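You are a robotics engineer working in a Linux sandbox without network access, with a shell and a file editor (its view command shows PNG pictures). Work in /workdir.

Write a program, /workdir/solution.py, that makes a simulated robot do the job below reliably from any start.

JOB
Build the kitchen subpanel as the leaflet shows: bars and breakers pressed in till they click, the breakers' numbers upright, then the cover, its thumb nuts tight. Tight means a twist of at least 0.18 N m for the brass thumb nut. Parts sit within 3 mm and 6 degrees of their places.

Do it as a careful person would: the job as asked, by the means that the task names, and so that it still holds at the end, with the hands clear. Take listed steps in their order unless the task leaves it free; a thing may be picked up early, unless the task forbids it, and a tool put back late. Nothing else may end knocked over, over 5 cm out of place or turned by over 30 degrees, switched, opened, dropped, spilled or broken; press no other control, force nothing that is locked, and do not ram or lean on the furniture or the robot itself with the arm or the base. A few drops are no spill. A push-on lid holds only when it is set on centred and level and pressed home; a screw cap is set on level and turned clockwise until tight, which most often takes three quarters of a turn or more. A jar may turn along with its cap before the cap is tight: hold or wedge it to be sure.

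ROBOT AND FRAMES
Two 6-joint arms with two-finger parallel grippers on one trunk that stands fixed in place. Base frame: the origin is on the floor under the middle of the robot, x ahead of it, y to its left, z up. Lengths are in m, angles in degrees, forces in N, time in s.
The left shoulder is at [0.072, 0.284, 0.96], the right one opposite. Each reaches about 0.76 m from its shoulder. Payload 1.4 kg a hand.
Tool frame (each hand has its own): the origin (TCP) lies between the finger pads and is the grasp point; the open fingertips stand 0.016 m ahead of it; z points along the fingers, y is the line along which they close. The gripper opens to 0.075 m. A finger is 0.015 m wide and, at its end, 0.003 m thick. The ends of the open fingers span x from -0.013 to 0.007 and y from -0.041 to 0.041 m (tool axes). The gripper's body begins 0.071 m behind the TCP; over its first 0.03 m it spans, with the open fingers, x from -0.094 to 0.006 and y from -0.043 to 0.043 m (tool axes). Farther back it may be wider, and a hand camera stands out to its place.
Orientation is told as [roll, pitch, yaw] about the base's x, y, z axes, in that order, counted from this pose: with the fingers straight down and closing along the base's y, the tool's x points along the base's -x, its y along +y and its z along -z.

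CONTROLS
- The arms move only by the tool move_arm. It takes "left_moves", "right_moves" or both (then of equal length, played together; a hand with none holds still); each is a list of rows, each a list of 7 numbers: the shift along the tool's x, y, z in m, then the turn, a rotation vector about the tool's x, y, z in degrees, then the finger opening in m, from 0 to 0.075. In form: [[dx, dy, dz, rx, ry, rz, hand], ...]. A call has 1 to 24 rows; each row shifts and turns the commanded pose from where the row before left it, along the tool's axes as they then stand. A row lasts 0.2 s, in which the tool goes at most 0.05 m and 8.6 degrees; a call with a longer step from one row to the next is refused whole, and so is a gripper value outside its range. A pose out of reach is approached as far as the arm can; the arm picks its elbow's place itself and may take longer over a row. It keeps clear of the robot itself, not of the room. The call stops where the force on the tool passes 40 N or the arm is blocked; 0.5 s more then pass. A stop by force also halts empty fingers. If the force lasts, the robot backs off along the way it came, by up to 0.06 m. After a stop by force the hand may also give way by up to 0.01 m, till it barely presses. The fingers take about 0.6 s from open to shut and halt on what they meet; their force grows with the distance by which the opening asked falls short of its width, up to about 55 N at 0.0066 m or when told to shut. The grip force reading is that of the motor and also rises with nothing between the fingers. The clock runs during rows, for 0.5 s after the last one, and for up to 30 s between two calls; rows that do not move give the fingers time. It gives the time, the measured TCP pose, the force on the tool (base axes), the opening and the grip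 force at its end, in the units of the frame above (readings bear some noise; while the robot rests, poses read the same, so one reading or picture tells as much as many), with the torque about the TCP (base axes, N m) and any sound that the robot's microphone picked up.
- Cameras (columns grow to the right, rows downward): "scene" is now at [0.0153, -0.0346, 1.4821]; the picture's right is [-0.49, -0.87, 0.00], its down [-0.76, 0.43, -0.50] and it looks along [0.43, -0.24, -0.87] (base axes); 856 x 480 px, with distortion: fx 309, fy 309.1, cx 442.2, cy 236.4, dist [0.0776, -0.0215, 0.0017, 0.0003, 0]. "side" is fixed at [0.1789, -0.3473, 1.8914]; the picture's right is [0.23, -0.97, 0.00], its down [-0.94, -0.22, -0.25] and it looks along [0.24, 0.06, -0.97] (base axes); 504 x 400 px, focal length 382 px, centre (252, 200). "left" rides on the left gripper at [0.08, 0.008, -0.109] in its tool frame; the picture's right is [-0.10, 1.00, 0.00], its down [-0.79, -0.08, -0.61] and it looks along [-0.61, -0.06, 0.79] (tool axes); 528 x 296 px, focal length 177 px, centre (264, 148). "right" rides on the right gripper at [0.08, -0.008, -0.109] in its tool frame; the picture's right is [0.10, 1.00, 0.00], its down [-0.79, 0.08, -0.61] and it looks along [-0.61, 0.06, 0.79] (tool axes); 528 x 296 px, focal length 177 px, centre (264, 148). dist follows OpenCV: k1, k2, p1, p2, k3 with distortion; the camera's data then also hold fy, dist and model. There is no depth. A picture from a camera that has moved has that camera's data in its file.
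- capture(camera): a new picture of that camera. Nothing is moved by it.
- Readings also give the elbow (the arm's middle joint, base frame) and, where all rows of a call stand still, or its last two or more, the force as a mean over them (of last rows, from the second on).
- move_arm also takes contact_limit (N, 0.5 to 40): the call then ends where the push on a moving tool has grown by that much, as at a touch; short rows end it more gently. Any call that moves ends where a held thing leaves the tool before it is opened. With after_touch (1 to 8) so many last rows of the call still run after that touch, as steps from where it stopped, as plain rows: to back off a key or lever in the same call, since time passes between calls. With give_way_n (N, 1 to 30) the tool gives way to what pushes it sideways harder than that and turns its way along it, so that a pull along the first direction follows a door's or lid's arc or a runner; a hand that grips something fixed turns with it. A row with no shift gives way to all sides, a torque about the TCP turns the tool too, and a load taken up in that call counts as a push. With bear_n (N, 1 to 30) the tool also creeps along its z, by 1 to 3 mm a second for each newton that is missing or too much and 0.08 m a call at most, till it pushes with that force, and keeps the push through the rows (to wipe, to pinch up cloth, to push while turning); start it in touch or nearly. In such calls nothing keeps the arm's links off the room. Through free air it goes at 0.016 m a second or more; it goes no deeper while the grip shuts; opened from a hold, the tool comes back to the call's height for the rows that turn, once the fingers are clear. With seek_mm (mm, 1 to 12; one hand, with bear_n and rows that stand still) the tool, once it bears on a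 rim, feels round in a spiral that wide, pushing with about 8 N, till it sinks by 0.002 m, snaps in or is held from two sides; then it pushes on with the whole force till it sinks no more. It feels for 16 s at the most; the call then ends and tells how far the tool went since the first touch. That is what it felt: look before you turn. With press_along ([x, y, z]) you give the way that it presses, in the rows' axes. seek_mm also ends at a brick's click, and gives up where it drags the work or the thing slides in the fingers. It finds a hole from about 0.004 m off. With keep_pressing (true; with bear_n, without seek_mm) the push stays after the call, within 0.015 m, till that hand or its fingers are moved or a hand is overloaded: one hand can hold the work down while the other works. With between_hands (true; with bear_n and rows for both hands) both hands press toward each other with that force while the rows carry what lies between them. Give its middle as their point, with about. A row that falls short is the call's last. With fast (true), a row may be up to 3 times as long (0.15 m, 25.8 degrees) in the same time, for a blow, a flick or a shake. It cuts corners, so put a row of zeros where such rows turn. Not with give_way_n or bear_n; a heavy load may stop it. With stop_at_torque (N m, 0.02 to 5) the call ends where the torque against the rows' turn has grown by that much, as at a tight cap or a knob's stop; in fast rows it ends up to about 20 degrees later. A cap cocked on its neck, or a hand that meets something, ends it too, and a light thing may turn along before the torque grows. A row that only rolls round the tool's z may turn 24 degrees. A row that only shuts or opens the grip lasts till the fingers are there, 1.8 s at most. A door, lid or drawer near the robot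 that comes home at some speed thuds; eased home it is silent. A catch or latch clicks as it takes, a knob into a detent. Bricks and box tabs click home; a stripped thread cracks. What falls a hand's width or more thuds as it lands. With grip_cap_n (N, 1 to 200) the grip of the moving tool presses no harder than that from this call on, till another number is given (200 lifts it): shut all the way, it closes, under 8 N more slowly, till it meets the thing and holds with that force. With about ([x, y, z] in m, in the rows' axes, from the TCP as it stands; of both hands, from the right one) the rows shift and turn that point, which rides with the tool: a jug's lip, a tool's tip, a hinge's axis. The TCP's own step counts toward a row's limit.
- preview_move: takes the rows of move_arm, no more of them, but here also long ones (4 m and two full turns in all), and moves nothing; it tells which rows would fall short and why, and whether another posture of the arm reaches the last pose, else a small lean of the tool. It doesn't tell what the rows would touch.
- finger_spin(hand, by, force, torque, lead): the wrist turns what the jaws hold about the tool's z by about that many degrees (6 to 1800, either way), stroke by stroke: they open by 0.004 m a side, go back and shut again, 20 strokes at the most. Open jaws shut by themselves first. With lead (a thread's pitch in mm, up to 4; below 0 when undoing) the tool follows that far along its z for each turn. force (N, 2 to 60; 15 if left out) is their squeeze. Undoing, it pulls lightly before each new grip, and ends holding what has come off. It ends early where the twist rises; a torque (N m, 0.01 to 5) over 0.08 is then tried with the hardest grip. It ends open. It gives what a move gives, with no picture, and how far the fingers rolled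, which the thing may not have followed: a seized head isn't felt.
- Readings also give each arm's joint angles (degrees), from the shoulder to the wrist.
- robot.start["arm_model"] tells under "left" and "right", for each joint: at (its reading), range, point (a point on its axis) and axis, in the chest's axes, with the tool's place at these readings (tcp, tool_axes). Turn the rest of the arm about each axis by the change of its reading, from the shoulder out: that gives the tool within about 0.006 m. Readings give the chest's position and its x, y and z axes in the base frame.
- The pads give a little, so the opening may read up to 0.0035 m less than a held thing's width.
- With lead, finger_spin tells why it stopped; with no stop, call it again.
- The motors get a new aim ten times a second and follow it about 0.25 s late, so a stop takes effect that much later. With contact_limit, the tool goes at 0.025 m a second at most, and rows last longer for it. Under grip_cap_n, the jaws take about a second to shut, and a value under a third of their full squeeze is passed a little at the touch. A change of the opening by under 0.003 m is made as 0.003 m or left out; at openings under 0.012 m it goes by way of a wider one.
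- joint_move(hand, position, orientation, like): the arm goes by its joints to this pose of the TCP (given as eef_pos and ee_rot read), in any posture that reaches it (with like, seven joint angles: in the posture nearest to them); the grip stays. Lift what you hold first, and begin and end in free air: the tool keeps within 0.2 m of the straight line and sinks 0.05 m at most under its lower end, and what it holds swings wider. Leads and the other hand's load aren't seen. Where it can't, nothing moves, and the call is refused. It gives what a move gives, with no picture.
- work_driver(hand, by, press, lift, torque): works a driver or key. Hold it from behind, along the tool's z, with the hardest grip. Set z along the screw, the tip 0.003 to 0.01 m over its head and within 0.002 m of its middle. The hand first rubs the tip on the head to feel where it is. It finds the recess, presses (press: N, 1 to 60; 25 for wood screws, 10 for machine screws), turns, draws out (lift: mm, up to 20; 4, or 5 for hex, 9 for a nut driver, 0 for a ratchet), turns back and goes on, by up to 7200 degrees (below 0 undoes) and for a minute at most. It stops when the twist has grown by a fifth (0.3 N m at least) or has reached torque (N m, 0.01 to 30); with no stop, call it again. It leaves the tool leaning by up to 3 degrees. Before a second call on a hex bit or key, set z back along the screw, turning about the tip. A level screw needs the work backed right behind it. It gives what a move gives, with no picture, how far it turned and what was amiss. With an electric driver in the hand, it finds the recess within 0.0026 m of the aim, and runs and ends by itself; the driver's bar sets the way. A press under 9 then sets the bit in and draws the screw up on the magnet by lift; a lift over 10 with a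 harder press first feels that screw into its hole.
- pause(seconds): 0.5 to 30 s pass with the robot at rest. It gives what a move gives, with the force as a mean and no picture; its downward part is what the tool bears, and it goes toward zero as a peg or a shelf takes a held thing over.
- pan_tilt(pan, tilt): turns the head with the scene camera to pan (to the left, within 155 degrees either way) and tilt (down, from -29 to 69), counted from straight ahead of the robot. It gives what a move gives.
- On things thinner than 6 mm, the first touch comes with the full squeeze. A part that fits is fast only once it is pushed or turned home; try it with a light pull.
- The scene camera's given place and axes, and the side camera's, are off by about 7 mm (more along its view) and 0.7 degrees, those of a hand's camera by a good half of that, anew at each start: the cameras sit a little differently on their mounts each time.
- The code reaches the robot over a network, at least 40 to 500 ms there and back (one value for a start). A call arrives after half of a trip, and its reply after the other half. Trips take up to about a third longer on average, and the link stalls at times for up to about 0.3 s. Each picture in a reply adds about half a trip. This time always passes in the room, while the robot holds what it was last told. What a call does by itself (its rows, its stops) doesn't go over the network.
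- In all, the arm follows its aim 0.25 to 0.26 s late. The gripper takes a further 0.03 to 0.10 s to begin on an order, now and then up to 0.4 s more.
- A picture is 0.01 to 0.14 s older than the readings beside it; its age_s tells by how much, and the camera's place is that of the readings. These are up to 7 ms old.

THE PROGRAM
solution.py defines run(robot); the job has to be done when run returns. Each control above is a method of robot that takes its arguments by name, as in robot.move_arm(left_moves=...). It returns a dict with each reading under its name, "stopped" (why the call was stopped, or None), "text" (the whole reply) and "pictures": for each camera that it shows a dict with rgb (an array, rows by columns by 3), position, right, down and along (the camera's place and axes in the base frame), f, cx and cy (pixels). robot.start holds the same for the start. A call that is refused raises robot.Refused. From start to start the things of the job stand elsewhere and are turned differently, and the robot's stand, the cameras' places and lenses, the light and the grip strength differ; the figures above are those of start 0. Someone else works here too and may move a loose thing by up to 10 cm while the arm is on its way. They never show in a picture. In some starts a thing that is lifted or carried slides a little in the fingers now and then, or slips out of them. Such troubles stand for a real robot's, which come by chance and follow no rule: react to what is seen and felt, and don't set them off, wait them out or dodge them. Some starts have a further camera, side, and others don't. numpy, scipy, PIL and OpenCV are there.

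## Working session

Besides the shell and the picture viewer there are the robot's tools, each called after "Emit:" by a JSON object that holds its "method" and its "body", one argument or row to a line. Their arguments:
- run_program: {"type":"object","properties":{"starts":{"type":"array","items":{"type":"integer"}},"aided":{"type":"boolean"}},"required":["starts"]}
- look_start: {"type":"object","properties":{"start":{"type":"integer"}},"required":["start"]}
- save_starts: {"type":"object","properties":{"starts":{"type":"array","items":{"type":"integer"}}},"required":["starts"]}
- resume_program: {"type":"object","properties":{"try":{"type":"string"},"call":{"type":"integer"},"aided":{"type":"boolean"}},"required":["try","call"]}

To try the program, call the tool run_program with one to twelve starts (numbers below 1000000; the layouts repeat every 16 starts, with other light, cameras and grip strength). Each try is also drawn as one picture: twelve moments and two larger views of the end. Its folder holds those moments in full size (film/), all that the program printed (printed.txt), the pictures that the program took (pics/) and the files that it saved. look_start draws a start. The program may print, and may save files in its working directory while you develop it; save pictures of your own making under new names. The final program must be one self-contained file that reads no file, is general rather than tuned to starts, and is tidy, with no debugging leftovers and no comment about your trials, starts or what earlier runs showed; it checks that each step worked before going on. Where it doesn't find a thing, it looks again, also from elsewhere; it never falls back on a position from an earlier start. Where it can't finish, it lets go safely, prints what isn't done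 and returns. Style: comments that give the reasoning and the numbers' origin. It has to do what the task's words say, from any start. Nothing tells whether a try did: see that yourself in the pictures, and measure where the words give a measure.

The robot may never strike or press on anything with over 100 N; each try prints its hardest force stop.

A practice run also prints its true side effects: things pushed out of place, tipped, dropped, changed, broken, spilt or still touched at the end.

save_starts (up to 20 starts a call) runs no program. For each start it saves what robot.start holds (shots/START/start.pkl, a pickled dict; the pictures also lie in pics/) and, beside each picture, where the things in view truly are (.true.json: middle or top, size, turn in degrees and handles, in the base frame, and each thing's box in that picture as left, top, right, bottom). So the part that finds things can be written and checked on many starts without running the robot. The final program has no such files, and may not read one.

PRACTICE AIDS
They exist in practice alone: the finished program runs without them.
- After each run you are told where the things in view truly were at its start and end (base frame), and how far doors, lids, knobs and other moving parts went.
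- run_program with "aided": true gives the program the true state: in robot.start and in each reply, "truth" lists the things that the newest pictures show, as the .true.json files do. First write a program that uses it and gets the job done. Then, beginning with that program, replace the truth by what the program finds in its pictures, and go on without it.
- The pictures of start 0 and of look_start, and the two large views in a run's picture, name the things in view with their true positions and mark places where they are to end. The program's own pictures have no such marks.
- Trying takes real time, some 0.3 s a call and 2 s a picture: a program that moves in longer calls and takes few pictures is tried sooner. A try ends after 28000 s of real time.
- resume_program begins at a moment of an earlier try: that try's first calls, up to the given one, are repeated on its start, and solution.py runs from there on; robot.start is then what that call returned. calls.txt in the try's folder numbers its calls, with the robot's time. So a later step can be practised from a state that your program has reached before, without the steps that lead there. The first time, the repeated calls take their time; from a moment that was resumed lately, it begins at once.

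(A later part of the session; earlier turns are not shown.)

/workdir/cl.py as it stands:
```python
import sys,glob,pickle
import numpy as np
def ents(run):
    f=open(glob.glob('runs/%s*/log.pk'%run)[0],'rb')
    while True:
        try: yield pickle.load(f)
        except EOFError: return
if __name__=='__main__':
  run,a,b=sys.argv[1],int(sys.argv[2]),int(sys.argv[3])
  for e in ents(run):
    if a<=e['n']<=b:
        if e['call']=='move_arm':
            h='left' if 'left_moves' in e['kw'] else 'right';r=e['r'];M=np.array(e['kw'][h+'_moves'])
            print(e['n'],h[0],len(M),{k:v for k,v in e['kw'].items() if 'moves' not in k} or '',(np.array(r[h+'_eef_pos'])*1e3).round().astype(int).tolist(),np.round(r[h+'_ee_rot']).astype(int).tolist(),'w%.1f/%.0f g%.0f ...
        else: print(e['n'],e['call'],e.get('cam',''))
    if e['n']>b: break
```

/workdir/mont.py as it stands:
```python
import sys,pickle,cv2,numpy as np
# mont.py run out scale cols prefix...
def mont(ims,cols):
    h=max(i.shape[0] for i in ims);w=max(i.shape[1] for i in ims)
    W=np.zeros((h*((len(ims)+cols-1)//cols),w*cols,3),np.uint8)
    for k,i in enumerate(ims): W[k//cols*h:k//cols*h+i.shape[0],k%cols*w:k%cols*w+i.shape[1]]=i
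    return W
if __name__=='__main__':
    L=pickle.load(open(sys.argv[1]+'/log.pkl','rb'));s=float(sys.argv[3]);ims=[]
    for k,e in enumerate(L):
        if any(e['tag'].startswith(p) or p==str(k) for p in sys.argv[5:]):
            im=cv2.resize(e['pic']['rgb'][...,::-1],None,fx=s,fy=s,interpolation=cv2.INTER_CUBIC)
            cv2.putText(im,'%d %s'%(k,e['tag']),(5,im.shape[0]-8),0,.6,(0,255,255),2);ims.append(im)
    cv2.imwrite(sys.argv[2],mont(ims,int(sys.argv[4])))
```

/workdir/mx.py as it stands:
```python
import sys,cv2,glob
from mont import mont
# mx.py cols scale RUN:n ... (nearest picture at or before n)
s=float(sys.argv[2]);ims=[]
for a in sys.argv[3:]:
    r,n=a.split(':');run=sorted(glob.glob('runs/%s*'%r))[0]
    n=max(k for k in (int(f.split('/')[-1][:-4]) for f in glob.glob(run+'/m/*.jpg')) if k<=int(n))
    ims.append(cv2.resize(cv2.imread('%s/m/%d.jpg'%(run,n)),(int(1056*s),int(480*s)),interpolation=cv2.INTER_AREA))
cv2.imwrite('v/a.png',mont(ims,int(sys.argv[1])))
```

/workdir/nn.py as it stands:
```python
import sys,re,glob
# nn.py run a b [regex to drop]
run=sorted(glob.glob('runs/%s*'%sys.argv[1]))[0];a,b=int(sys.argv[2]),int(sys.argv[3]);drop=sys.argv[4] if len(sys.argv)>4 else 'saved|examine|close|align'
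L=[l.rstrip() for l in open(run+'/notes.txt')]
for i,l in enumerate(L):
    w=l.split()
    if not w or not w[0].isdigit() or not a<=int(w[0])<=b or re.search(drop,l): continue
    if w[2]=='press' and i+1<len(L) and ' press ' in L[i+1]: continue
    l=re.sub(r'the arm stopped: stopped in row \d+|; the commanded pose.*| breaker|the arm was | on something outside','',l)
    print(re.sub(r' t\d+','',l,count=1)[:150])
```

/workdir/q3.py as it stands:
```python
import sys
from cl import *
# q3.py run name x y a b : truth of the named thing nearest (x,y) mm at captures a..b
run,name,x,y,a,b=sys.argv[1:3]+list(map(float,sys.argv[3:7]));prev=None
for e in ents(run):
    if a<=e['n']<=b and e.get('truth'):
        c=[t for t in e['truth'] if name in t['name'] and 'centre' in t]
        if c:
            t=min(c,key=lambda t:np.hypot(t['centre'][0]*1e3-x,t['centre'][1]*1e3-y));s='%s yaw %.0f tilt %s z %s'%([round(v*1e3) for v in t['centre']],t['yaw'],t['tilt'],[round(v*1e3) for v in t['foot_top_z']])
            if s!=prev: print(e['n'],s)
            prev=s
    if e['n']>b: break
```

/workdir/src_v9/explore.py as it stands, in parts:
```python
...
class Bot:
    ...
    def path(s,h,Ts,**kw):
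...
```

```bash
cd /workdir; python nn.py 041_start39 60 330 'saved|examine|close|align|next'; python q3.py 041_start39 ground 618 100 100 330; echo; python nn.py 041_start43 100 345 'saved|examine|close|align|next'; python q3.py 041_start43 ground 618 0 200 345
```

```text
66 drag neutral bar 0.6 right [702 -83] [-75 -130]
78 plan ground bar S[450 -96]-lz70/20-E-lx60/36-U
82 replan [0.0 22.0 0.3 -1.1 -0.0 -0.0] 0.0
82 plan ground bar S[428 -91]-lz30/60-E-lx60/36-U
85 replan [0.0 21.3 -2.0 -1.3 -0.0 0.0] 0.0
85 plan ground bar S[449 -97]-lz70/20-E-lx60/36-U
88 replan [0.0 -33.1 1.1 0.7 0.0 0.0] 0.0
88 plan ground bar S[417 -89]-lz70/20-E-lx60/36-U
95 gripped [-0.9 -0.6 0.2 -0.0 -0.1 -0.4] w 23.0 of 24.0, open 44 [0 0 20]
96 carry to 0 0.0
98 watch [10.4 -13.6 24.6 3.5 -8.2 0.3] held 0.73 [1.9 0.0 -23.4 0.0 7.9 -0.1] slid 41 0.52 T[4.1 -1.2 -22.5]
105 down [10.0 -19.8 21.5 -8.2 0.4 -0.2] [8.0 -25.2 22.2 -11.3 2.4 -0.0] [6.4 -27.4 24.2 -12.8 3.0 -0.1]
107 plan ground bar E[388 -113]-lx60/36-U
110 replan [-15.5 0.0 -7.9 0.0 0.1 0.0] 0.0
110 plan ground bar E[403 -103]-lx70/25-U
117 gripped [-0.9 0.7 -0.5 0.1 -0.2 -0.1] w 13.7 of 14.0, open 34 [0 0 40]
118 carry to 9 2.3
120 watch [3.5 -2.6 21.9 -0.8 -1.6 0.1] held 0.80 [0.5 0.1 0.3 -0.1 0.3 0.3]  1343 0.69 T[0.4 -0.5 -0.3]
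123 watch [0.0 -1.8 1.6 -0.3 -0.5 0.1] held 0.80 [0.6 0.1 0.4 -0.0 0.0 0.2]  1252 0.68 T[-0.1 -0.6 -0.0]
125 watch [0.3 -0.2 0.7 -0.0 -0.7 -0.4] held 0.74 [0.6 0.1 0.6 0.0 -0.5 0.1]  1243 0.70 T[0.7 -0.2 -0.0]
132 worked [2.8 -2.7 2.2 0.3]
133 watch [1.1 -1.8 3.4 -1.7 -0.3 -0.2] held 0.80 [0.7 -0.0 0.2 0.1 -0.2 0.2]  1171 0.65 T[0.5 -0.6 0.2]
135 fingertip cost 7.0
138 seated [-0.2 -3.2 2.1 -3.8 -1.0 1.1] [0.76] [0.27] False left lean 32 T[2.4 -0.6 1.9]
138 seated [-1.8 -2.9 2.9 -3.5 -5.2 6.2] [0.87] [0.41] True left lean 32 T[5.0 -0.7 1.1]
138 NOT FAST ground bar
138 plan ground bar U[616 94]-lx54/50-U-lx20/25-U
146 gripped [-3.7 7.9 0.3 -0.9 -0.5 1.9] w 13.3 of 14.0, open 34 [-1 6 19]
147 carry to 0 0.0
150 watch [21.6 -16.0 32.6 -4.7 -4.7 -0.2] held 0.50 [2.8 -0.1 1.5 0.0 0.8 -0.1]  358 0.52 T[1.8 -0.2 5.5]
155 down [2.5 -2.4 0.3 -0.3 -0.7 -0.5] [0.1 -3.1 -4.6 -0.6 -0.1 -0.2] [0.6 -3.7 -4.5 -0.6 0.0 -0.3]
157 plan ground bar U[367 220]-lx20/25-U
165 gripped [-0.0 -0.8 0.7 0.0 -0.1 -0.1] w 13.7 of 14.0, open 34 [0 0 20]
166 carry to 9 2.3
168 watch [-2.1 -3.0 17.8 -0.2 -0.6 -0.1] held 0.82 [0.9 0.1 0.3 0.1 0.0 0.2]  1295 0.67 T[-0.2 -0.1 -0.2]
174 watch [-1.7 2.1 -3.4 -1.8 0.7 0.0] held 0.79 [0.8 0.1 0.3 -0.0 0.3 0.2]  1226 0.67 T[0.3 -0.8 -0.0]
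179 watch [-0.1 0.6 -0.2 -2.3 -0.2 -1.0] held 0.79 [0.9 0.1 0.3 -0.0 -0.1 0.2]  1229 0.67 T[-0.0 -0.5 -1.2]
184 watch [-0.6 -1.0 -1.2 -3.3 -0.2 -1.0] held 0.79 [0.9 0.1 0.3 -0.0 -0.5 0.2]  1242 0.67 T[0.6 -0.1 -1.2]
192 worked [0.9 -9.5 -3.6 -4.8]
193 watch [0.6 -6.5 4.0 -4.2 -0.8 -1.5] held 0.80 [0.9 0.0 0.1 0.0 0.4 0.1]  1190 0.64 T[0.2 -0.4 -0.4]
195 fingertip cost 7.1
198 seated [1.9 3.2 2.0 -4.4 -2.7 -1.2] [1.22] [0.67] True left lean 32 T[-1.4 -10.1 1.1]
208 drawn 0.3
213 press 20.9 [-0.08 -0.11 -1.00] [1.1 2.2] [21 27 17 15 27] stopped in row 16 (left hand): blocked (hand)
215 NOT FAST ground bar
215 fingertip cost 7.0
218 seated [2.7 3.0 1.8 -4.4 -3.1 -1.1] [1.25] [0.66] True left lean 32 T[-2.0 -9.9 1.2]
218 NOT FAST ground bar
218 NO MOVE ground bar 1
236 find ground bar False 0
253 find ground bar False 0
270 find ground bar False 0
270 NO MOVE ground bar 0
288 find ground bar False 0
305 find ground bar False 0
322 find ground bar False 0
322 0 ground bar FAILED
322 plan neutral bar S[426 88]-ly50/40-U-lx0/0-U
110 [398, -96, 780] yaw 150 tilt 90 z [730, 830]
120 [617, 97, 789] yaw 90 tilt 18 z [775, 804]
123 [617, 97, 781] yaw 90 tilt 18 z [766, 795]
125 [618, 99, 780] yaw 90 tilt 18 z [766, 793]
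133 [615, 98, 771] yaw 90 tilt 17 z [756, 786]
138 [620, 97, 770] yaw 97 tilt 27 z [753, 787]
150 [389, 215, 780] yaw -121 tilt 7 z [766, 793]
160 [371, 228, 742] yaw -121 tilt 0 z [730, 754]
168 [611, 97, 785] yaw -90 tilt 17 z [771, 799]
174 [616, 101, 776] yaw -90 tilt 16 z [760, 791]
179 [617, 100, 778] yaw -91 tilt 17 z [763, 794]
184 [617, 99, 777] yaw -91 tilt 17 z [761, 794]
193 [614, 94, 771] yaw -92 tilt 17 z [754, 788]
198 [618, 94, 769] yaw -91 tilt 4 z [754, 784]
218 [618, 94, 769] yaw -90 tilt 4 z [754, 784]

101 find ground bar True 1 [148 -119 7 -21 88 21]
101 plan blue U[596 -306]-ry30/30-U
109 gripped [1.0 -0.4 0.0 0.1 0.0 -0.1] w 23.8 of 24.6, open 45 [0 0 16]
110 carry to 0 0.0
112 watch [24.2 3.0 31.9 0.4 -7.2 -0.1] held 0.76 [-0.3 0.0 0.1 0.3 0.8 -0.7]  430 0.61 T[-1.9 0.3 -1.2]
117 down [-1.0 -0.1 1.2 -0.5 -0.9 0.5] [-1.3 -0.1 0.8 -0.5 -0.5 0.5] [-0.6 -0.1 0.9 -0.5 -0.6 0.4]
119 drag ground bar 0.5 right [722 -140] [-45 -78]
131 drag ground bar 0.8 right [718 -141] [-90 -156]
143 find ground bar True 1 [157 -156 7 -115 -23 -115]
143 drag ground bar 0.5 right [729 -178] [-156 -90]
147 drag ground bar 0.5 right [718 -152] [-90 -156]
167 find ground bar True 1 [146 -157 7 -117 -20 -117]
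167 drag ground bar 0.5 right [716 -181] [0 -105]
185 find ground bar True 2 [146 -158 7 -117 -20 -117]
185 drag ground bar 0.4 right [704 -149] [-30 -52]
196 drag ground bar 0.4 right [701 -144] [0 -45]
206 drag ground bar 0.4 right [718 -187] [-143 -83]
223 find ground bar True 2 [141 -170 7 -14 89 14]
223 drag ground bar 0.4 right [710 -195] [-130 -75]
233 plan ground bar S[603 -230]-rz30/60-E-lx60/36-U
240 gripped [0.7 -0.1 0.1 -0.1 0.1 -0.5] w 23.4 of 24.0, open 36 [0 0 20]
241 carry to 0 0.0
244 watch [12.0 0.7 22.2 0.2 -3.5 -0.2] held 0.89 [-0.2 -0.1 0.1 -0.0 0.5 -0.1]  945 0.56 T[-1.3 -2.2 0.5]
249 down [1.9 2.9 0.1 0.4 0.0 0.3] [1.9 2.7 -0.8 0.3 0.0 0.3] [2.0 3.0 -0.2 0.4 0.0 0.3]
251 plan ground bar E[401 7]-lx60/36-U
259 gripped [0.5 -1.1 0.5 0.2 0.1 0.1] w 13.5 of 14.0, open 34 [0 0 40]
260 carry to 10 3.3
262 watch [5.7 1.2 20.0 -2.2 -0.4 -0.5] held 0.85 [0.6 0.2 1.0 0.7 -1.6 0.2]  1321 0.67 T[-1.1 0.3 2.3]
267 watch [-0.2 0.9 -2.2 -2.1 0.2 -1.9] held 0.76 [0.6 0.2 1.0 0.4 -1.6 -0.0]  1207 0.66 T[-0.8 -0.2 1.6]
272 watch [-1.2 1.4 -3.4 -2.2 0.5 -1.6] held 0.74 [0.7 0.2 1.1 0.3 -1.7 -0.0]  1199 0.68 T[-0.8 0.2 1.8]
277 watch [0.2 1.2 -2.6 -2.0 0.2 -1.5] held 0.76 [0.6 0.2 1.0 0.3 -1.3 0.0]  1204 0.66 T[-1.2 -0.5 2.0]
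284 worked [2.1 -1.5 2.0 0.4]
285 watch [2.6 -0.3 1.1 -2.1 -0.5 -1.8] held 0.73 [0.5 0.2 1.0 0.0 -1.3 -0.0]  1147 0.64 T[-1.0 -0.3 2.3]
287 NO MOVE ground bar 1
302 find ground bar True 4 [66 1 27 9 -1 180]
302 fingertip cost 8.5
306 seated [1.5 0.6 1.2 -0.4 -1.7 -0.6] [1.52] [0.72] True left lean 40 T[-1.1 -0.7 -0.2]
315 press 15.2 [-0.07 0.03 -1.00] [1.7 -4.3] [15 20 12 12 20] stopped in row 24 (left hand): blocked (hand)
317 NOT FAST ground bar
317 NO MOVE ground bar 1
334 find ground bar True 4 [67 0 27 8 2 -179]
334 0 ground bar FAILED
334 plan neutral bar S[373 109]-lz30/60-E-lx50/40-U-lx10/10-U
342 gripped [0.0 -0.2 0.4 0.3 0.2 -0.2] w 23.1 of 24.0, open 44 [0 0 20]
343 carry to 0 0.0
206 [706, -162, 737] yaw 109 tilt 90 z [730, 744]
217 [704, -163, 737] yaw 107 tilt 90 z [730, 744]
233 [606, -233, 737] yaw 65 tilt 90 z [730, 744]
244 [413, -2, 802] yaw -4 tilt 94 z [751, 853]
255 [405, -1, 780] yaw 0 tilt 90 z [730, 830]
262 [617, 2, 790] yaw -90 tilt 21 z [775, 804]
267 [615, 0, 779] yaw -91 tilt 21 z [765, 794]
272 [614, 1, 778] yaw -91 tilt 21 z [764, 792]
277 [615, 0, 779] yaw -91 tilt 21 z [765, 793]
285 [614, 0, 771] yaw -91 tilt 20 z [757, 785]
290 [618, 0, 767] yaw -90 tilt 0 z [755, 779]
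320 [618, -1, 767] yaw -90 tilt 0 z [755, 779]
```

```bash
cd /workdir; cat prstat.py; python prstat.py 041 | grep -E "ground|neutral" | cut -c1-170 | head -60
```

```text
import sys,glob,re
for run in sorted(glob.glob('runs/%s*'%sys.argv[1])):
    L=[l.rstrip() for l in open(run+'/notes.txt')];name='';o=[]
    for i,l in enumerate(L):
        w=l.split()
        if len(w)<3: continue
        if w[2]=='saved': name=w[3][:2]
        if w[2]=='seated': s=l;n=w[0];hand=re.search(r'(left|right) lean (\d+)',l)
        if w[2]=='press' and ' press ' not in L[i+1]:
            k=1
            while ' press ' in L[i-k]: k+=1
            v=re.findall(r'\[(.*?)\]',l)
            o.append('%s%s%s%s:%d%s%s'%(name,n if 'snap' not in l else '',hand[1][0],hand[2],k,'*' if 'snap' in l else '(%s)'%v[1].replace(' ',','),'B' if 'blocked' in l else ''))
    print(run[-2:],' '.join(o))
```

```bash
cd /workdir; for r in runs/04[01]_start*; do grep -A1 " worked" $r/notes.txt | grep -v '^--' | sed 's/ held.* T/ T/; s/ t[0-9]* / /' | paste - - | sed "s/^/${r##*start} /" | cut -c1-130; done | head -70
```

```text
17 101 worked [5.5 -2.1 2.3 1.7]	102 watch [0.4 5.2 6.6 4.2 0.8 0.7] T[2.1 -2.3 -2.8]
17 222 worked [9.0 1.8 9.4 7.9]	223 watch [-0.8 8.7 4.2 1.7 -0.6 0.8] T[1.5 -6.3 0.6]
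17 234 worked [8.8 1.9 9.4 7.2]	235 watch [0.6 8.1 4.1 2.4 -0.0 1.0] T[1.0 -5.6 -0.3]
17 252 worked [6.0 -0.8 6.2 6.2]	253 watch [-1.8 7.1 2.9 0.3 -0.5 0.5] T[1.5 -6.0 1.0]
17 301 worked [7.6 2.3 7.5 6.4]	302 watch [3.6 4.9 -0.9 0.5 0.1 2.2] T[-0.1 -4.6 1.2]
17 317 worked [6.3 0.8 6.2 5.1]	318 watch [3.2 4.6 -1.3 0.5 0.2 -0.6] T[-0.8 -4.5 1.6]
17 332 worked [5.9 1.1 6.0 4.9]	333 watch [3.2 5.7 -1.3 1.3 -1.5 0.6] T[-0.4 -5.4 0.7]
17 371 worked [11.9 1.6 7.9 6.4]	372 watch [2.1 5.8 -1.1 1.1 0.8 0.5] T[-0.8 -5.6 1.4]
17 394 worked [7.9 2.3 8.2 7.4]	395 watch [2.2 6.2 -0.3 1.2 -1.3 0.5] T[-0.5 -5.9 1.7]
17 417 worked [6.5 0.7 6.3 4.9]	418 watch [2.0 6.1 -0.7 0.5 -0.7 0.2] T[-0.4 -6.0 1.1]
17 463 worked [8.5 1.8 9.1 8.7]	464 watch [-1.3 10.1 2.3 2.5 -0.7 1.7] T[1.0 -7.5 1.6]
17 485 worked [8.9 1.7 9.2 8.2]	486 watch [-0.5 9.4 2.1 3.6 -0.2 0.9] T[1.1 -5.6 1.8]
17 510 worked [8.1 2.2 8.3 6.6]	511 watch [0.9 8.4 4.8 -0.7 -1.3 0.5] T[-0.1 -8.5 -0.9]
17 610 worked [14.7 5.5 10.3 9.2]	611 watch [3.5 4.9 -5.6 -2.8 1.6 0.8] T[-2.4 -6.4 7.8]
17 623 worked [12.5 -5.1 11.9 8.7]	624 watch [-24.1 13.4 -2.8 6.6 3.6 4.2] T[-0.3 -9.1 3.0]
17 640 worked [10.8 5.6 10.6 10.0]	641 watch [4.3 4.8 -5.9 -5.2 -0.5 -1.9] T[-2.7 -6.0 6.3]
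17 688 worked [10.4 4.9 12.0 9.9]	689 watch [1.2 10.4 -1.8 1.3 2.5 0.6] T[-0.3 -10.1 5.0]
17 713 worked [7.6 -1.6 8.5 7.2]	714 watch [1.0 8.3 1.7 0.9 -0.4 -0.0] T[-0.5 -10.1 1.7]
17 737 worked [12.6 7.3 11.6 9.6]	738 watch [2.4 10.4 -1.0 3.0 -0.1 1.3] T[0.1 -10.7 1.4]
17 773 worked [14.1 7.1 13.0 11.2]	774 watch [-0.3 10.9 1.9 1.6 -0.2 1.0] T[0.8 -10.5 2.4]
17 789 worked [11.1 5.4 9.7 8.1]	790 watch [0.0 9.7 2.0 1.8 0.1 0.7] T[0.4 -10.3 2.3]
17 812 worked [9.2 2.6 8.4 6.6]	813 watch [-3.7 8.3 3.6 1.9 0.4 2.0] T[0.0 -10.9 2.7]
17 859 worked [18.6 5.5 17.3 14.8]	860 watch [-20.4 15.9 -9.3 -2.8 4.3 0.4] T[-1.0 -8.6 6.4]
17 875 worked [12.2 4.0 8.4 6.7]	876 watch [4.0 4.3 -4.9 -3.5 -1.0 0.2] T[-2.3 -5.9 8.3]
17 888 worked [6.2 0.7 4.7 2.7]	889 watch [0.9 2.0 1.1 -0.8 1.0 -1.7] T[-2.6 -6.3 9.2]
17 994 worked [9.3 1.2 12.3 10.7]	995 watch [3.6 13.4 6.8 0.9 -0.8 1.9] T[-0.5 -0.2 -0.8]
17 1008 worked [14.9 4.1 14.0 11.9]	1009 watch [0.2 13.2 5.4 2.7 -0.7 1.6] T[-0.2 -0.6 -0.4]
17 1033 worked [1.0 -3.2 1.0 0.1]	1034 watch [0.8 0.6 2.0 0.6 0.3 0.8] T[-0.8 -0.5 0.0]
17 1124 worked [-1.1 -4.4 -1.0 -2.9]	1125 watch [3.8 -3.0 6.2 1.1 -2.5 0.1] T[-0.2 0.3 -0.2]
17 1149 worked [2.1 -1.9 1.1 -0.1]	1150 watch [0.1 -0.5 1.6 0.9 -0.1 0.7] T[-0.1 -0.3 0.4]
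18 66 worked [6.6 1.2 6.6 5.5]	67 watch [-0.2 3.9 5.0 2.7 0.9 0.8] T[0.6 -1.3 -0.2]
18 108 worked [3.9 -11.6 3.9 2.2]	109 watch [9.6 1.0 5.8 -1.4 -1.3 0.0] T[-0.3 0.9 0.2]
18 122 worked [2.1 -3.0 1.6 -0.7]	123 watch [0.3 -0.6 2.0 0.9 0.4 -0.4] T[-0.3 -0.2 -0.0]
18 194 worked [2.2 -3.1 2.3 0.8]	195 watch [0.1 0.5 1.8 1.4 1.0 0.6] T[-0.3 -0.2 0.2]
20 144 worked [7.8 0.2 10.5 8.0]	145 watch [1.6 8.7 1.7 -1.7 -1.3 0.2] T[-0.5 -21.0 1.5]
20 192 worked [7.5 1.5 7.4 6.1]	193 watch [2.8 4.7 -0.8 0.9 -0.5 -0.2] T[-0.1 -4.6 2.4]
20 212 worked [6.7 0.9 6.6 5.3]	213 watch [3.8 5.0 1.1 0.7 0.3 0.4] T[-0.2 -4.8 2.4]
20 233 worked [6.3 -0.0 6.1 3.2]	234 watch [2.6 4.0 0.2 0.7 -1.2 1.2] T[-0.7 -3.8 2.4]
20 276 worked [6.1 -0.7 6.1 4.9]	277 watch [2.9 3.4 1.3 0.8 -1.0 -0.5] T[-0.1 -3.3 1.3]
20 296 worked [5.9 -0.2 5.9 4.9]	297 watch [4.2 3.6 1.9 1.0 -1.5 -0.1] T[-0.3 -3.4 1.8]
20 316 worked [6.9 -0.0 6.2 4.7]	317 watch [7.1 5.0 7.3 1.4 -1.2 0.4] T[-0.2 -3.7 1.3]
20 382 worked [8.2 1.8 8.1 6.3]	383 watch [4.5 5.2 2.4 0.2 -0.1 0.6] T[0.2 -4.2 1.4]
20 407 worked [8.0 0.3 5.8 4.3]	408 watch [2.3 3.8 -0.4 1.1 -0.1 -0.4] T[-0.6 -3.6 1.2]
20 453 worked [4.2 -0.5 4.0 3.2]	454 watch [0.2 2.6 1.2 0.2 0.5 -0.1] T[-0.3 -2.6 0.8]
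20 510 worked [-0.7 -15.3 -11.0 -12.0]	511 watch [5.2 -14.4 8.9 -3.8 -1.4 -1.2] T[-0.0 -1.4 -1.8]
20 525 worked [3.4 -0.4 3.4 1.2]	526 watch [0.1 0.5 3.4 -0.3 0.7 0.4] T[-0.2 -1.6 -1.4]
23 130 worked [3.3 -1.1 3.4 1.0]	131 watch [2.6 -0.2 1.5 -0.5 -0.3 0.1] T[0.0 0.1 0.1]
23 209 worked [-0.6 -5.4 -1.7 -3.0]	210 watch [4.0 -3.0 5.8 0.1 -1.1 -0.6] T[0.3 -0.0 0.2]
23 224 worked [7.0 -2.1 2.0 0.5]	225 watch [5.5 -0.1 7.0 0.3 -0.8 0.1] T[0.7 0.2 -0.0]
23 244 worked [2.9 -1.9 2.5 0.9]	245 watch [0.2 0.6 1.3 0.6 0.2 -0.1] T[-0.2 -0.5 -0.3]
23 544 worked [3.6 -0.9 3.9 1.8]	545 watch [-0.1 -0.6 0.7 -0.8 0.1 -0.5] T[0.1 0.4 0.3]
28 82 worked [0.9 -11.7 -6.6 -7.4]	83 watch [1.8 -9.6 6.1 -4.2 0.3 -0.3] T[-0.2 -1.2 -2.3]
28 107 worked [0.5 -5.8 2.2 -0.7]	108 watch [1.1 -3.4 4.0 -1.8 0.6 -0.3] T[1.4 1.0 -0.2]
28 129 worked [4.1 -2.9 3.8 0.7]	130 watch [0.4 0.4 4.4 0.6 -0.5 0.4] T[0.3 -0.2 -0.6]
28 228 worked [2.3 -2.3 2.4 0.3]	229 watch [0.6 -2.3 6.7 -3.3 0.8 0.2] T[0.8 -0.3 -2.9]
28 241 worked [3.1 -3.7 2.8 0.3]	242 watch [-0.7 -1.3 4.8 -0.6 0.6 -0.2] T[1.2 0.2 -1.0]
28 263 worked [4.7 -6.6 2.0 -0.9]	264 watch [-1.8 0.4 6.5 1.6 -0.7 0.2] T[1.6 0.9 -2.6]
28 356 worked [1.9 -2.3 1.7 0.0]	357 watch [2.8 -0.6 -1.0 -0.7 0.2 -0.5] T[-0.3 -0.6 1.3]
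28 376 worked [3.4 -2.1 2.4 0.4]	377 watch [2.4 0.2 -0.9 0.6 -0.3 0.4] T[-0.8 -0.1 1.2]
28 412 worked [4.4 -1.0 4.5 2.1]	413 watch [0.0 0.1 1.3 -0.0 -0.3 -0.2] T[0.0 -0.1 0.7]
28 466 worked [0.8 -3.2 1.2 -0.6]	467 watch [-0.4 -0.8 1.5 -0.3 0.8 -0.7] T[0.3 0.8 0.5]
29 118 worked [1.3 -4.6 0.8 -1.1]	119 watch [0.6 -2.4 3.2 -1.3 1.1 -0.5] T[-0.2 -0.9 0.5]
29 184 worked [2.4 -2.3 2.3 0.6]	185 watch [-0.1 0.3 1.6 -0.3 0.5 -0.9] T[-0.0 -0.3 0.4]
29 285 worked [3.5 -0.9 3.5 2.6]	286 watch [-0.1 1.2 1.7 -0.2 1.2 -0.6] T[-0.2 -1.3 0.3]
30 92 worked [4.2 -3.0 1.8 0.7]	93 watch [-4.7 -2.4 19.6 -2.5 -0.8 -2.2] T[3.3 8.7 -7.3]
30 108 worked [-0.7 -13.5 -8.1 -8.6]	109 watch [2.8 -10.9 10.8 -2.5 -1.8 -1.9] T[4.0 8.2 -7.4]
30 134 worked [7.0 -8.0 -2.7 -3.2]	135 watch [2.3 -7.1 0.5 2.5 -0.7 0.8] T[-0.7 7.7 0.8]
30 169 worked [0.5 -12.7 -6.8 -7.4]	170 watch [0.7 -9.5 4.2 -0.9 -0.7 -1.2] T[2.0 9.2 -2.9]
30 188 worked [1.4 -12.2 -6.0 -6.5]	189 watch [1.8 -9.5 5.1 0.2 -1.0 -0.4] T[1.9 9.5 -2.9]
30 205 worked [1.8 -11.7 -6.0 -6.8]	206 watch [1.4 -10.0 4.3 -1.6 -1.2 -0.8] T[2.3 9.6 -3.0]
```

```bash
cd /workdir; python prstat.py 041 | sed -E 's/ (gr|re|bl|wh)[0-9]*[lr](1?[0-9]|2[0-4]):[12]\*B?//g' | cut -c1-260; for r in runs/041_start*; do grep -A1 " worked" $r/notes.txt | grep -v '^--' | sed 's/ held.* T/ T/; s/ t[0-9]* / /; s/^[0-9]* watch//; s/worked //' | paste - - | sed "s/^/${r##*start} /" | cut -c1-110; done
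```

```text
32 grr28:2* ner10:2* ner12:2*
33 grr40:1* nel12:2* ner12:1* grl28:2* rer28:2* rer26:2* bll24:3* blr24:3* whl26:3*B
34 grr38:3*B nel10:1* ner10:2* grl28:2* rel18:3*B rer28:2* rer24:3*B
36 grr30:2* ne152r14:4(-1.9,0.1)B ne168r14:4(-4.1,-4.1) ne188r14:4(-11.5,-5.8)B ner14:1* ner10:2* rel24:3*B rer20:3* rer16:3*B bll26:3*B whl28:1*
37 grl34:2* nel10:2* ner10:1* grl24:3* rer28:3*B re576r26:4(10.0,3.5)B rer26:3*
38 grl36:1* nel10:1* ner12:2* grl26:3*B rel28:4*B rer28:3*B bl918l18:4(2.5,-1.4)B bl936l18:4(2.1,-2.5)B bl952l18:4(3.2,-2.2)B blr26:2* blr22:3* whr24:3*B
39 gr198l32:4(1.1,2.2)B nel12:1* nel16:1* rel26:3*B bll28:3*B blr28:1* wh1194l30:4(11.6,-1.8)B wh1210l30:4(17.6,-7.2)B wh1227l30:4(12.6,-2.8)B whl30:3*B
42 grr32:2* ner14:2* ner12:2* grr24:3*B rel30:3*B bl903r28:4(15.5,3.6)B bl917r30:4(12.9,4.0)B bl935r28:4(17.0,4.2)B blr30:2* bl1116r18:4(3.7,1.4)B bl1130r18:4(2.4,1.9)B bl1150r18:4(3.1,1.2)B whr28:3*B
43 gr306l40:4(1.7,-4.3)B nel10:1* ne483r12:4(-2.3,-0.6)B ne500r12:4(-1.1,0.6)B ne515r12:4(-1.7,0.0)B ner12:1*
44 grl38:3*B nel10:1* ner12:1* grl26:2* rer28:2* re580r26:3(13.2,5.6)B re594r26:4(12.7,1.3)B rer26:3*B whr22:3*B
45 grl30:2* nel10:1* nel10:1* blr28:2* whl14:3*B whl28:4*B
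47 grl38:2* nel12:1* ner12:1* grl28:2* rer28:3*B rer28:2*
32 95 [3.6 -2.7 3.6 3.1]	 [1.4 2.4 2.6 2.8 0.2 0.7] T[0.1 0.2 0.9]
32 170 [2.4 -2.3 2.4 1.0]	 [-0.2 -0.0 1.6 -0.0 -0.2 0.7] T[0.2 0.0 -0.6]
32 289 [2.3 -2.1 2.1 0.7]	 [0.2 0.7 1.6 0.4 -0.0 0.7] T[-0.2 -0.6 -0.6]
33 148 [4.6 0.3 4.7 3.6]	 [2.3 0.2 0.7 0.2 -0.2 -0.2] T[0.3 -0.2 -0.4]
33 227 [3.7 -3.3 3.6 0.5]	 [0.3 2.0 3.7 1.7 -1.6 1.1] T[-0.1 -0.7 -0.2]
33 362 [4.4 0.4 6.0 4.8]	 [4.0 3.8 5.6 0.5 -1.5 0.7] T[0.3 -0.8 0.4]
33 379 [2.7 -2.6 2.4 1.0]	 [-0.1 0.7 1.2 0.4 0.4 0.7] T[-0.0 -0.6 -0.2]
34 61 [2.6 -1.9 2.4 2.3]	 [2.4 -0.1 0.5 -0.8 0.4 -0.0] T[0.0 -0.0 -1.2]
34 112 [2.4 -1.9 2.5 0.7]	 [5.6 0.8 5.7 -0.7 0.2 0.5] T[0.4 0.2 0.3]
34 124 [1.8 -3.7 1.9 -0.5]	 [0.4 -1.3 1.3 -1.0 0.1 -0.2] T[-0.4 1.0 0.7]
34 178 [3.8 -4.0 1.3 0.1]	 [-0.6 0.9 1.3 0.2 0.9 0.8] T[0.4 -0.9 0.7]
36 108 [5.9 0.4 5.2 4.8]	 [0.4 2.6 2.4 1.1 -0.6 0.5] T[-0.6 -0.4 1.4]
36 146 [1.3 -3.0 1.0 0.1]	 [-0.1 0.5 0.3 -0.1 0.2 0.4] T[0.0 -0.5 -0.3]
36 223 [3.6 -2.0 3.6 2.3]	 [1.1 0.4 2.9 0.7 -0.8 -0.2] T[-0.1 -0.2 -0.3]
36 300 [4.0 -1.3 4.4 2.9]	 [0.0 1.2 -0.1 0.4 -1.3 0.7] T[0.3 -1.2 2.1]
37 73 [1.8 -2.4 2.0 1.5]	 [2.6 0.6 1.2 1.9 0.4 1.5] T[-0.1 -0.1 -0.9]
37 116 [1.8 -4.0 0.9 -1.1]	 [4.0 -1.3 6.5 -0.5 -0.9 0.3] T[0.2 -0.8 -0.5]
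37 130 [3.3 -2.4 3.1 0.7]	 [0.3 0.2 2.1 -0.3 -0.0 0.1] T[-0.3 -0.3 -1.1]
37 213 [2.9 -2.0 2.8 1.4]	 [-0.1 0.9 1.2 1.0 -0.1 1.0] T[0.1 -0.7 -0.1]
38 144 [1.4 -3.6 2.1 -1.1]	 [2.5 -0.1 0.7 -0.4 -0.3 -0.3] T[0.1 0.0 -0.2]
38 192 [3.2 -2.2 3.3 1.5]	 [0.2 0.6 1.8 0.1 0.3 0.1] T[-0.3 -0.5 -0.8]
38 281 [3.5 -1.6 3.3 2.0]	 [1.3 1.0 2.5 -0.2 -0.8 -0.9] T[-0.3 -1.0 0.1]
39 132 [2.8 -2.7 2.2 0.3]	 [1.1 -1.8 3.4 -1.7 -0.3 -0.2] T[0.5 -0.6 0.2]
39 192 [0.9 -9.5 -3.6 -4.8]	 [0.6 -6.5 4.0 -4.2 -0.8 -1.5] T[0.2 -0.4 -0.4]
39 361 [0.4 -3.4 0.4 -1.5]	 [3.3 -1.0 5.6 0.1 -1.3 0.0] T[-0.1 0.0 0.4]
39 454 [2.9 -2.8 2.6 -0.1]	 [1.3 -0.0 2.6 1.9 -1.0 0.7] T[-0.3 0.5 1.0]
42 78 [3.3 -1.9 2.0 1.1]	 [2.3 0.3 1.4 1.5 0.7 -0.7] T[0.1 0.0 0.1]
42 119 [1.8 -3.7 1.5 0.2]	 [1.3 0.7 2.3 0.6 -0.5 -0.6] T[-0.3 -0.6 0.2]
42 179 [2.4 -2.1 2.1 1.2]	 [-0.4 0.4 1.7 0.7 -0.2 0.3] T[0.4 -0.3 -0.7]
43 284 [2.1 -1.5 2.0 0.4]	 [2.6 -0.3 1.1 -2.1 -0.5 -1.8] T[-1.0 -0.3 2.3]
43 391 [1.9 -2.3 1.6 0.1]	 [4.3 -1.3 5.6 -0.5 -0.9 0.4] T[-0.1 0.3 0.4]
43 404 [2.9 -2.2 2.9 0.9]	 [-0.3 0.2 1.2 0.0 0.6 -0.9] T[0.2 -0.2 0.8]
43 477 [0.6 -5.2 0.2 -0.7]	 [2.4 1.2 -0.7 1.4 -0.5 0.7] T[-0.5 -0.8 0.2]
43 558 [2.4 -3.1 1.8 0.7]	 [1.2 0.9 2.7 0.9 -0.9 0.7] T[-0.2 -0.7 -0.2]
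44 91 [2.5 -2.2 2.2 0.4]	 [2.7 1.1 0.9 0.8 1.6 -0.0] T[0.5 -1.0 -0.8]
44 131 [2.3 -3.7 2.2 0.0]	 [2.7 -0.3 0.7 -0.1 -0.0 0.0] T[-0.2 -0.8 3.9]
44 180 [2.7 -2.2 3.1 1.0]	 [-0.2 0.2 1.3 -0.8 0.6 0.5] T[0.1 -0.3 -0.3]
44 270 [2.8 -2.2 2.9 1.3]	 [-0.3 0.6 1.9 0.6 -0.7 -0.5] T[0.4 -0.4 0.1]
45 86 [3.8 -4.1 1.7 0.2]	 [2.3 -1.5 3.7 -2.6 0.0 0.2] T[-0.6 -0.1 0.1]
45 138 [2.1 -2.7 2.3 0.5]	 [-0.5 -0.2 1.7 -0.3 -0.6 -0.5] T[0.6 0.1 0.3]
45 224 [2.6 -2.9 2.6 -0.1]	 [-0.3 -0.5 1.6 -0.6 -0.4 -0.1] T[0.4 0.4 -0.6]
47 76 [0.3 -4.0 -0.1 -2.2]	 [1.0 -2.3 3.0 -1.6 1.5 -0.4] T[0.2 -1.0 -0.5]
47 118 [2.3 -2.8 1.8 -0.2]	 [0.2 -0.0 1.3 0.6 0.1 0.1] T[-0.2 0.2 0.7]
47 177 [3.6 -1.2 3.7 2.4]	 [-0.1 1.2 1.9 -0.3 -1.3 -0.2] T[0.3 -1.2 0.1]
```

```bash
cd /workdir; python nn.py 041_start38 780 830 'saved|next'; python cl.py 041_start38 796 810;  python q3.py 041_start38 blue 370 -88 780 860
```

```text
781 watch [1.4 -0.7 3.3 1.6 0.1 -0.0] held 0.63 [-0.3 0.1 -0.2 -0.3 1.4 0.6]  2331 0.65 T[-0.8 -0.2 0.2]
785 down [3.5 -1.2 6.1 1.4 -0.4 -0.1] [-0.5 0.7 -2.0 2.0 0.7 -0.1] [1.7 -0.7 0.4 1.7 0.3 -0.1]
786 watch [1.4 -0.7 0.6 1.7 0.3 -0.2] held 0.72 [-0.4 0.1 -0.1 -0.3 1.4 0.6]  2236 0.69 T[-0.6 -0.2 -0.0]
788 plan blue U[563 98]-lx20/20-U-ly20/20-U
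791 examine blue [1.01 0.88] [0.83 0.75] [1666] 0 True [-0 1 2 0 -0 -0] lead 0.25
796 gripped [0.0 0.7 3.3 -0.3 -0.0 0.1] w 39.6 of 40.0, open 60 [0 0 28]
797 carry to 0 0.0
799 watch [15.0 -7.3 28.3 -2.8 -3.6 -0.3] held 0.78 [2.7 -0.1 -8.3 0.0 -0.9 -0.0] slid 495 0.71 T[0.1 -0.6 0.3]
803 down [0.8 -0.8 0.1 -0.2 -0.6 -0.2] [0.9 -0.5 -0.3 -0.0 -0.6 -0.2] [1.6 -0.5 0.3 0.1 -0.8 -0.2]
805 plan blue U[370 -88]-ly20/20-U
808 examine blue [1.17 1.05] [0.76 0.64] [2460] 0 True [0 -0 0 0 0 -0] lead 0.25
808 close located 1976 0.56 [1.5 -2.5 -0.5] [-0.1 -0.0 0.7]
813 gripped [-5.4 -1.2 -8.9 0.3 -0.9 0.3] w 44.4 of 24.6, open 45 [0 0 16]
815 SETBACK blue the fingers missed
817 plan blue U[371 -89]-ly20/20-U
820 examine blue [1.21 1.07] [0.72 0.60] [2590] 0 True [-0 0 0 0 0 -0] lead 0.25
820 close located 1936 0.59 [1.4 -2.6 0.0] [-0.2 -0.0 0.8]
827 gripped [-3.2 0.4 -8.0 -0.1 -0.7 0.4] w 44.4 of 24.6, open 45 [0 0 16]
829 SETBACK blue the fingers missed
796 l 1  [549, 85, 810] [-2, 20, 88] w39.6/0 g50 F [-2, 0, 1]  
797 l 2  [544, 87, 826] [-1, 19, 89] w39.6/0 g50 F [-1, 1, -4] pop 
798 l 11  [363, -109, 834] [-8, 20, 57] w39.4/0 g49 F [-6, 5, 0]  
799 capture left
800 l 2  [356, -108, 819] [-5, 20, 58] w39.4/0 g50 F [-6, 4, 1]  
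801 l 4  [353, -106, 806] [-4, 20, 58] w39.4/0 g49 F [-2, 2, 1]  
802 l 3  [353, -106, 805] [-4, 19, 58] w39.4/0 g49 F [-2, 2, 2]  
803 l 1  [353, -107, 806] [-4, 19, 58] w39.4/0 g49 F [-6, 6, 0]  
804 l 1  [354, -108, 807] [-4, 19, 58] w54.5/54 g0 F [0, 0, 0]  
805 l 5  [361, -100, 864] [-5, 20, 58] w54.5/54 g0 F [-2, 2, -2]  
806 l 1  [362, -100, 866] [-5, 20, 58] w44.4/45 g0 F [0, -1, -1]  
807 l 13  [346, -104, 857] [-2, -23, -30] w44.4/45 g0 F [1, -1, -1]  
808 capture left
809 l 1  [345, -104, 857] [-2, -23, -30] w44.4/45 g0 F [2, -2, -1]  
810 l 4  [357, -112, 825] [-1, -23, -30] w44.4/45 g0 F [-3, 4, 1]  
781 [553, 86, 802] yaw -90 tilt 1 z [767, 837]
786 [551, 87, 791] yaw -90 tilt 3 z [755, 827]
791 [550, 89, 780] yaw -91 tilt 0 z [745, 814]
799 [368, -102, 793] yaw -121 tilt 5 z [756, 831]
808 [357, -97, 764] yaw -121 tilt 0 z [730, 799]
```

```bash
cd /workdir; python nn.py 041_start39 1240 1330 'saved|next|close'; python q3.py 041_start39 white 550 20 1160 1460; python nn.py 041_start45 320 345 'saved|next'; python nn.py 041_start45 550 570 'saved|next'
```

```text
1240 press 15.9 [-0.17 0.04 -1.00] [12.6 -2.8] [16 23 15 12 17] stopped in row 24 (left hand): blocked (hand)
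1242 NOT FAST white
1242 plan white U[552 7]-lx30/30-U-ry40/40-U
1245 examine white [1.06 0.85] [0.86 0.79] [1551] 0 True [-0 -1 0 -1 0 -1] lead 0.25
1249 gripped [-0.7 0.4 0.9 0.2 0.1 0.1] w 39.6 of 40.0, open 60 [0 0 28]
1250 carry to 0 0.1
1253 watch [11.0 -10.9 29.7 -4.1 -1.2 0.0] held 0.86 [-0.0 0.0 -0.2 -0.0 0.8 -0.0]  248 0.67 T[-0.8 -0.5 -0.1]
1259 down [1.7 -2.3 2.9 -0.8 -0.7 -0.2] [1.7 -1.7 2.0 -0.6 -0.7 -0.3] [2.1 -1.3 3.1 -0.5 -0.9 -0.3]
1261 plan white U[384 -86]-ry40/40-U
1267 examine white [0.99 0.85 0.19 0.85 0.99 0.21] [0.66 0.54 0.18 0.54 0.66 0.18] [3147] 4 True [1 -2 -0 0 0 0] lead 0.25
1273 gripped [-7.7 0.0 -5.8 0.3 -1.1 0.5] w 44.6 of 24.6, open 45 [0 0 16]
1275 SETBACK white the fingers missed
1277 plan white U[385 -85]-ry40/40-U
1280 examine white [1.03 0.89 0.23 0.27] [0.64 0.54 0.25 0.24] [3014] 0 True [-0 -1 0 0 0 0] lead 0.23
1286 gripped [-6.7 1.1 -5.5 -0.9 -1.2 1.5] w 44.6 of 24.6, open 45 [0 0 16]
1288 SETBACK white the fingers missed
1290 plan white U[385 -84]-ry40/40-U
1293 examine white [1.03 0.89 0.89 0.46] [0.66 0.54 0.55 0.15] [3062] 0 True [-0 -0 0 0 0 0] lead 0.20
1299 gripped [-7.1 0.0 -6.0 0.3 -1.3 0.7] w 44.6 of 24.6, open 45 [0 0 16]
1301 SETBACK white the fingers missed
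1303 plan white U[385 -85]-ry40/40-U
1306 examine white [1.07 0.92 1.07 0.54 0.25 0.92 0.60 0.23] [0.67 0.54 0.66 0.20 0.20 0.54 0.24 0.19] [2978] 0 True [-0 -1 0 0 0 0] lead 0.21
1313 gripped [-8.0 1.5 -5.4 -0.0 -1.5 0.9] w 44.6 of 24.6, open 45 [0 0 16]
1315 SETBACK white the fingers missed
1317 plan white U[385 -84]-ry40/40-U
1320 examine white [1.05 0.90 0.25 0.24 0.90 1.05] [0.65 0.54 0.20 0.19 0.54 0.65] [3000] 5 True [-0 -0 0 0 0 -0] lead 0.24
1326 gripped [-6.9 0.9 -6.5 0.5 -2.2 1.3] w 44.6 of 24.6, open 45 [0 0 16]
1328 SETBACK white the fingers missed
1330 plan white U[385 -84]-ry40/40-U
1162 [554, 11, 797] yaw -89 tilt 2 z [761, 833]
1168 [552, 11, 789] yaw -89 tilt 2 z [753, 826]
1173 [556, 12, 793] yaw -91 tilt 2 z [758, 829]
1176 [556, 12, 795] yaw -91 tilt 1 z [760, 830]
1181 [549, 12, 798] yaw -91 tilt 1 z [763, 833]
1188 [551, 12, 790] yaw -91 tilt 1 z [754, 825]
1194 [550, 11, 780] yaw -91 tilt 0 z [745, 814]
1210 [550, 11, 780] yaw -89 tilt 0 z [745, 814]
1245 [550, 11, 780] yaw -90 tilt 0 z [745, 814]
1253 [550, 163, 779] yaw -90 tilt 0 z [744, 813]
321 plan red S[490 -222]-rx0/0-S-rx30/60-U-ly20/20-U
325 examine red [1.58 1.58] [0.72 0.71] [6050] 0 True [2 0 -2 0 -0 0] lead 0.11
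325 close  26 0.82 [0.5 1.6 -0.4] [-0.1 0.6 -0.9]
331 gripped [1.5 1.1 -15.0 -0.2 0.5 0.0] w 59.8 of 40.0, open 60 [0 0 24]
333 SETBACK red the fingers missed
335 plan red S[483 -303]-rz10/10-S-rx30/60-U-ly20/20-U
338 examine red [1.35 1.32] [0.80 0.72] [7269] 0 True [1 0 1 0 -0 0] lead 0.20
338 close  28 0.78 [0.5 1.5 -0.4] [0.1 1.3 -1.4]
343 gripped [2.7 -1.3 1.3 -0.2 0.6 -0.3] w 44.5 of 45.0, open 65 [0 0 28]
344 carry to 0 0.0
555 find red True 4 [-104 -307 12 -85 -34 34]
555 plan red S[429 -190]-rz10/10-S-rx30/60-U-ly20/20-U
558 examine red [1.44 1.43 1.43 1.44] [0.35 0.33 0.33 0.34] [6038] 0 True [1 0 6 0 3 -0] lead 0.06
558 close  49 0.77 [-0.5 0.2 -0.4] [0.1 -1.1 1.3]
562 gripped [-0.6 -0.6 1.2 0.1 0.2 0.2] w 49.0 of 45.0, open 65 [0 0 28]
564 SETBACK red the fingers missed
566 plan red S[427 -184]-rz50/40-E-ry40/50-U-ly20/20-U
569 examine red [0.88 1.07 1.06 1.05 0.65 0.88 1.06 0.65] [0.34 0.36 0.27 0.37 0.20 0.34 0.27 0.20] [2408] 3 True [23 0 -2 -0 -0 0] lead 0.00
569 close located 928 0.59 [-0.2 -0.5 0.2] [0.4 -1.3 0.6]
569 replan [22.8 0.0 -2.4 -0.0 -0.6 0.0] 0.0
569 plan red S[446 -172]-rz50/40-E-ry40/50-U-ly20/20-U
```

```bash
cd /workdir; python cl.py 041_start38 810 814; python cl.py 041_start39 1266 1274; python - <<'E'
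import sys;sys.path[:0]=['src','.']
from cl import *
for run,a,b in (('041_start38',810,813),('041_start39',1269,1273)):
  for e in ents(run):
    if a<=e['n']<=b and e['call']=='move_arm':
        h='left' if 'left_moves' in e['kw'] else 'right';print(e['n'],e['r'][h+'_joint angles'],e['r']['text'][:0],[k for k in e['r'] if 'reach' in k or 'short' in k])
    if e['n']>b: break
E
python mx.py 2 0.6 041_start38:808 041_start39:1267
```

```text
810 l 4  [357, -112, 825] [-1, -23, -30] w44.4/45 g0 F [-3, 4, 1]  
811 l 3  [358, -113, 816] [-1, -24, -30] w44.4/45 g0 F [-1, 0, 6]  
812 l 2  [358, -113, 816] [-1, -24, -30] w44.4/45 g0 F [0, -3, 10]  
813 l 1  [358, -113, 817] [-1, -24, -30] w44.4/45 g0 F [-1, -1, 5]  
814 l 1  [358, -113, 817] [-1, -24, -30] w44.4/45 g0 F [0, -1, 6]  
1266 r 2  [396, -99, 846] [2, -42, 118] w44.6/45 g0 F [-6, -1, 1]  
1267 capture right
1268 r 1  [395, -99, 845] [2, -42, 118] w44.6/45 g0 F [-3, -1, 1]  
1269 r 4  [383, -81, 815] [2, -43, 118] w44.6/45 g0 F [-2, -2, 2]  
1270 r 2  [383, -80, 809] [3, -42, 118] w44.6/45 g0 F [-1, -2, 7]  
1271 r 1  [383, -80, 809] [2, -43, 118] w44.6/45 g0 F [0, -2, 10]  
1272 r 2  [383, -81, 808] [2, -43, 118] w45.0/45 g1 F [-2, -2, 15]  
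1273 r 1  [383, -80, 809] [3, -43, 117] w44.6/45 g0 F [-1, -3, 9]  
1274 r 1  [383, -80, 809] [3, -43, 117] w44.6/45 g0 F [-1, -3, 10]  
810 [55.0, 47.6, 0.0, 73.3, 37.4, 98.7, 23.4]  []
811 [55.0, 48.5, 0.0, 73.7, 35.9, 98.6, 23.4]  []
812 [55.1, 48.3, 0.0, 74.3, 35.1, 98.5, 23.1]  []
813 [55.1, 48.2, 0.0, 74.3, 35.3, 98.6, 23.1]  []
1269 [22.5, 39.6, 0.0, 93.5, 55.6, 48.1, -100.2]  []
1270 [22.6, 40.3, 0.0, 93.8, 54.3, 48.1, -99.6]  []
1271 [22.4, 40.3, 0.0, 94.0, 54.0, 47.5, -99.8]  []
1272 [22.2, 40.4, 0.0, 94.1, 53.9, 47.3, -99.6]  []
1273 [22.2, 40.4, 0.0, 94.0, 54.0, 47.2, -99.5]  []
```

View /workdir/v/a.png

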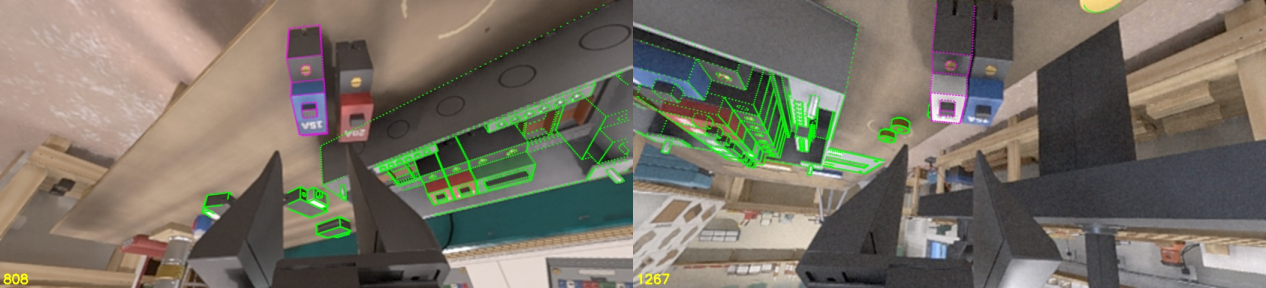

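```bash
cd /workdir; python q3.py 041_start39 blue 400 -100 1 1270 | tail -8; grep -nE "blue" runs/041_start39/notes.txt | grep -E "plan|find|FAILED|NO MOVE|SETBACK" | cut -d: -f2- | cut -c1-120 | tail -20; echo; python q3.py 041_start38 red 370 -120 1 810 | tail -5;  grep -E "red" runs/041_start38/notes.txt | grep -E "plan|find|FAILED|NO MOVE|SETBACK" | cut -c1-120 | tail -20
```

```text
944 [461, -161, 764] yaw -91 tilt 0 z [730, 799]
952 [549, -11, 817] yaw -89 tilt 2 z [781, 852]
958 [555, -12, 799] yaw -91 tilt 2 z [764, 834]
963 [551, -15, 780] yaw -91 tilt 2 z [745, 816]
968 [550, -14, 780] yaw -90 tilt 0 z [745, 814]
977 [550, -15, 779] yaw -90 tilt 0 z [744, 813]
1253 [366, -100, 793] yaw 29 tilt 4 z [756, 831]
1267 [359, -91, 764] yaw 29 tilt 0 z [730, 799]
750 t1303 plan blue breaker S[429 -237]-rx30/60-U-ly20/20-U
771 t1339 plan blue breaker U[366 226]-ly20/20-U
829 t1413 plan blue breaker S[357 -336]-rznan/0-S-rx40/50-U-ly30/30-U
846 t1438 plan blue breaker S[362 -444]-rx40/50-U-ly30/30-U
863 t1467 plan blue breaker U[368 225]-ly30/30-U
906 t1536 plan blue breaker S[537 -263]-rz50/50-S-rx50/40-U-ry30/30-U
924 t1564 plan blue breaker S[526 -237]-rx50/40-U-ry30/30-U
941 t1591 plan blue breaker U[464 -167]-ry30/30-U

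573 [550, -38, 796] yaw -90 tilt 1 z [761, 832]
577 [549, -38, 792] yaw -90 tilt 1 z [757, 827]
582 [550, -38, 780] yaw -89 tilt 0 z [745, 814]
597 [550, -38, 779] yaw -90 tilt 0 z [744, 813]
799 [387, -73, 764] yaw -122 tilt 0 z [730, 799]
60 t172 SETBACK ground bar stopped in row 1 (right hand): the held thing left the tool; the commanded pose is now the me
379 t709 plan red breaker U[467 -302]-ry0/0-U-ly20/20-U
396 t739 plan red breaker U[372 -88]-ly20/20-U
433 t800 plan red breaker S[371 -277]-rx30/60-U-ly30/30-U
454 t835 plan red breaker U[370 -159]-ly30/30-U
531 t972 plan red breaker S[715 -460]-rx50/40-U-ry30/30-U
547 t999 plan red breaker U[370 -326]-ry30/30-U
622 t1117 SETBACK blue breaker stopped in row 7 (left hand): the held thing left the tool; the commanded pose is now the
872 t1571 SETBACK blue breaker stopped in row 3 (left hand): the held thing left the tool; the commanded pose is now the
```

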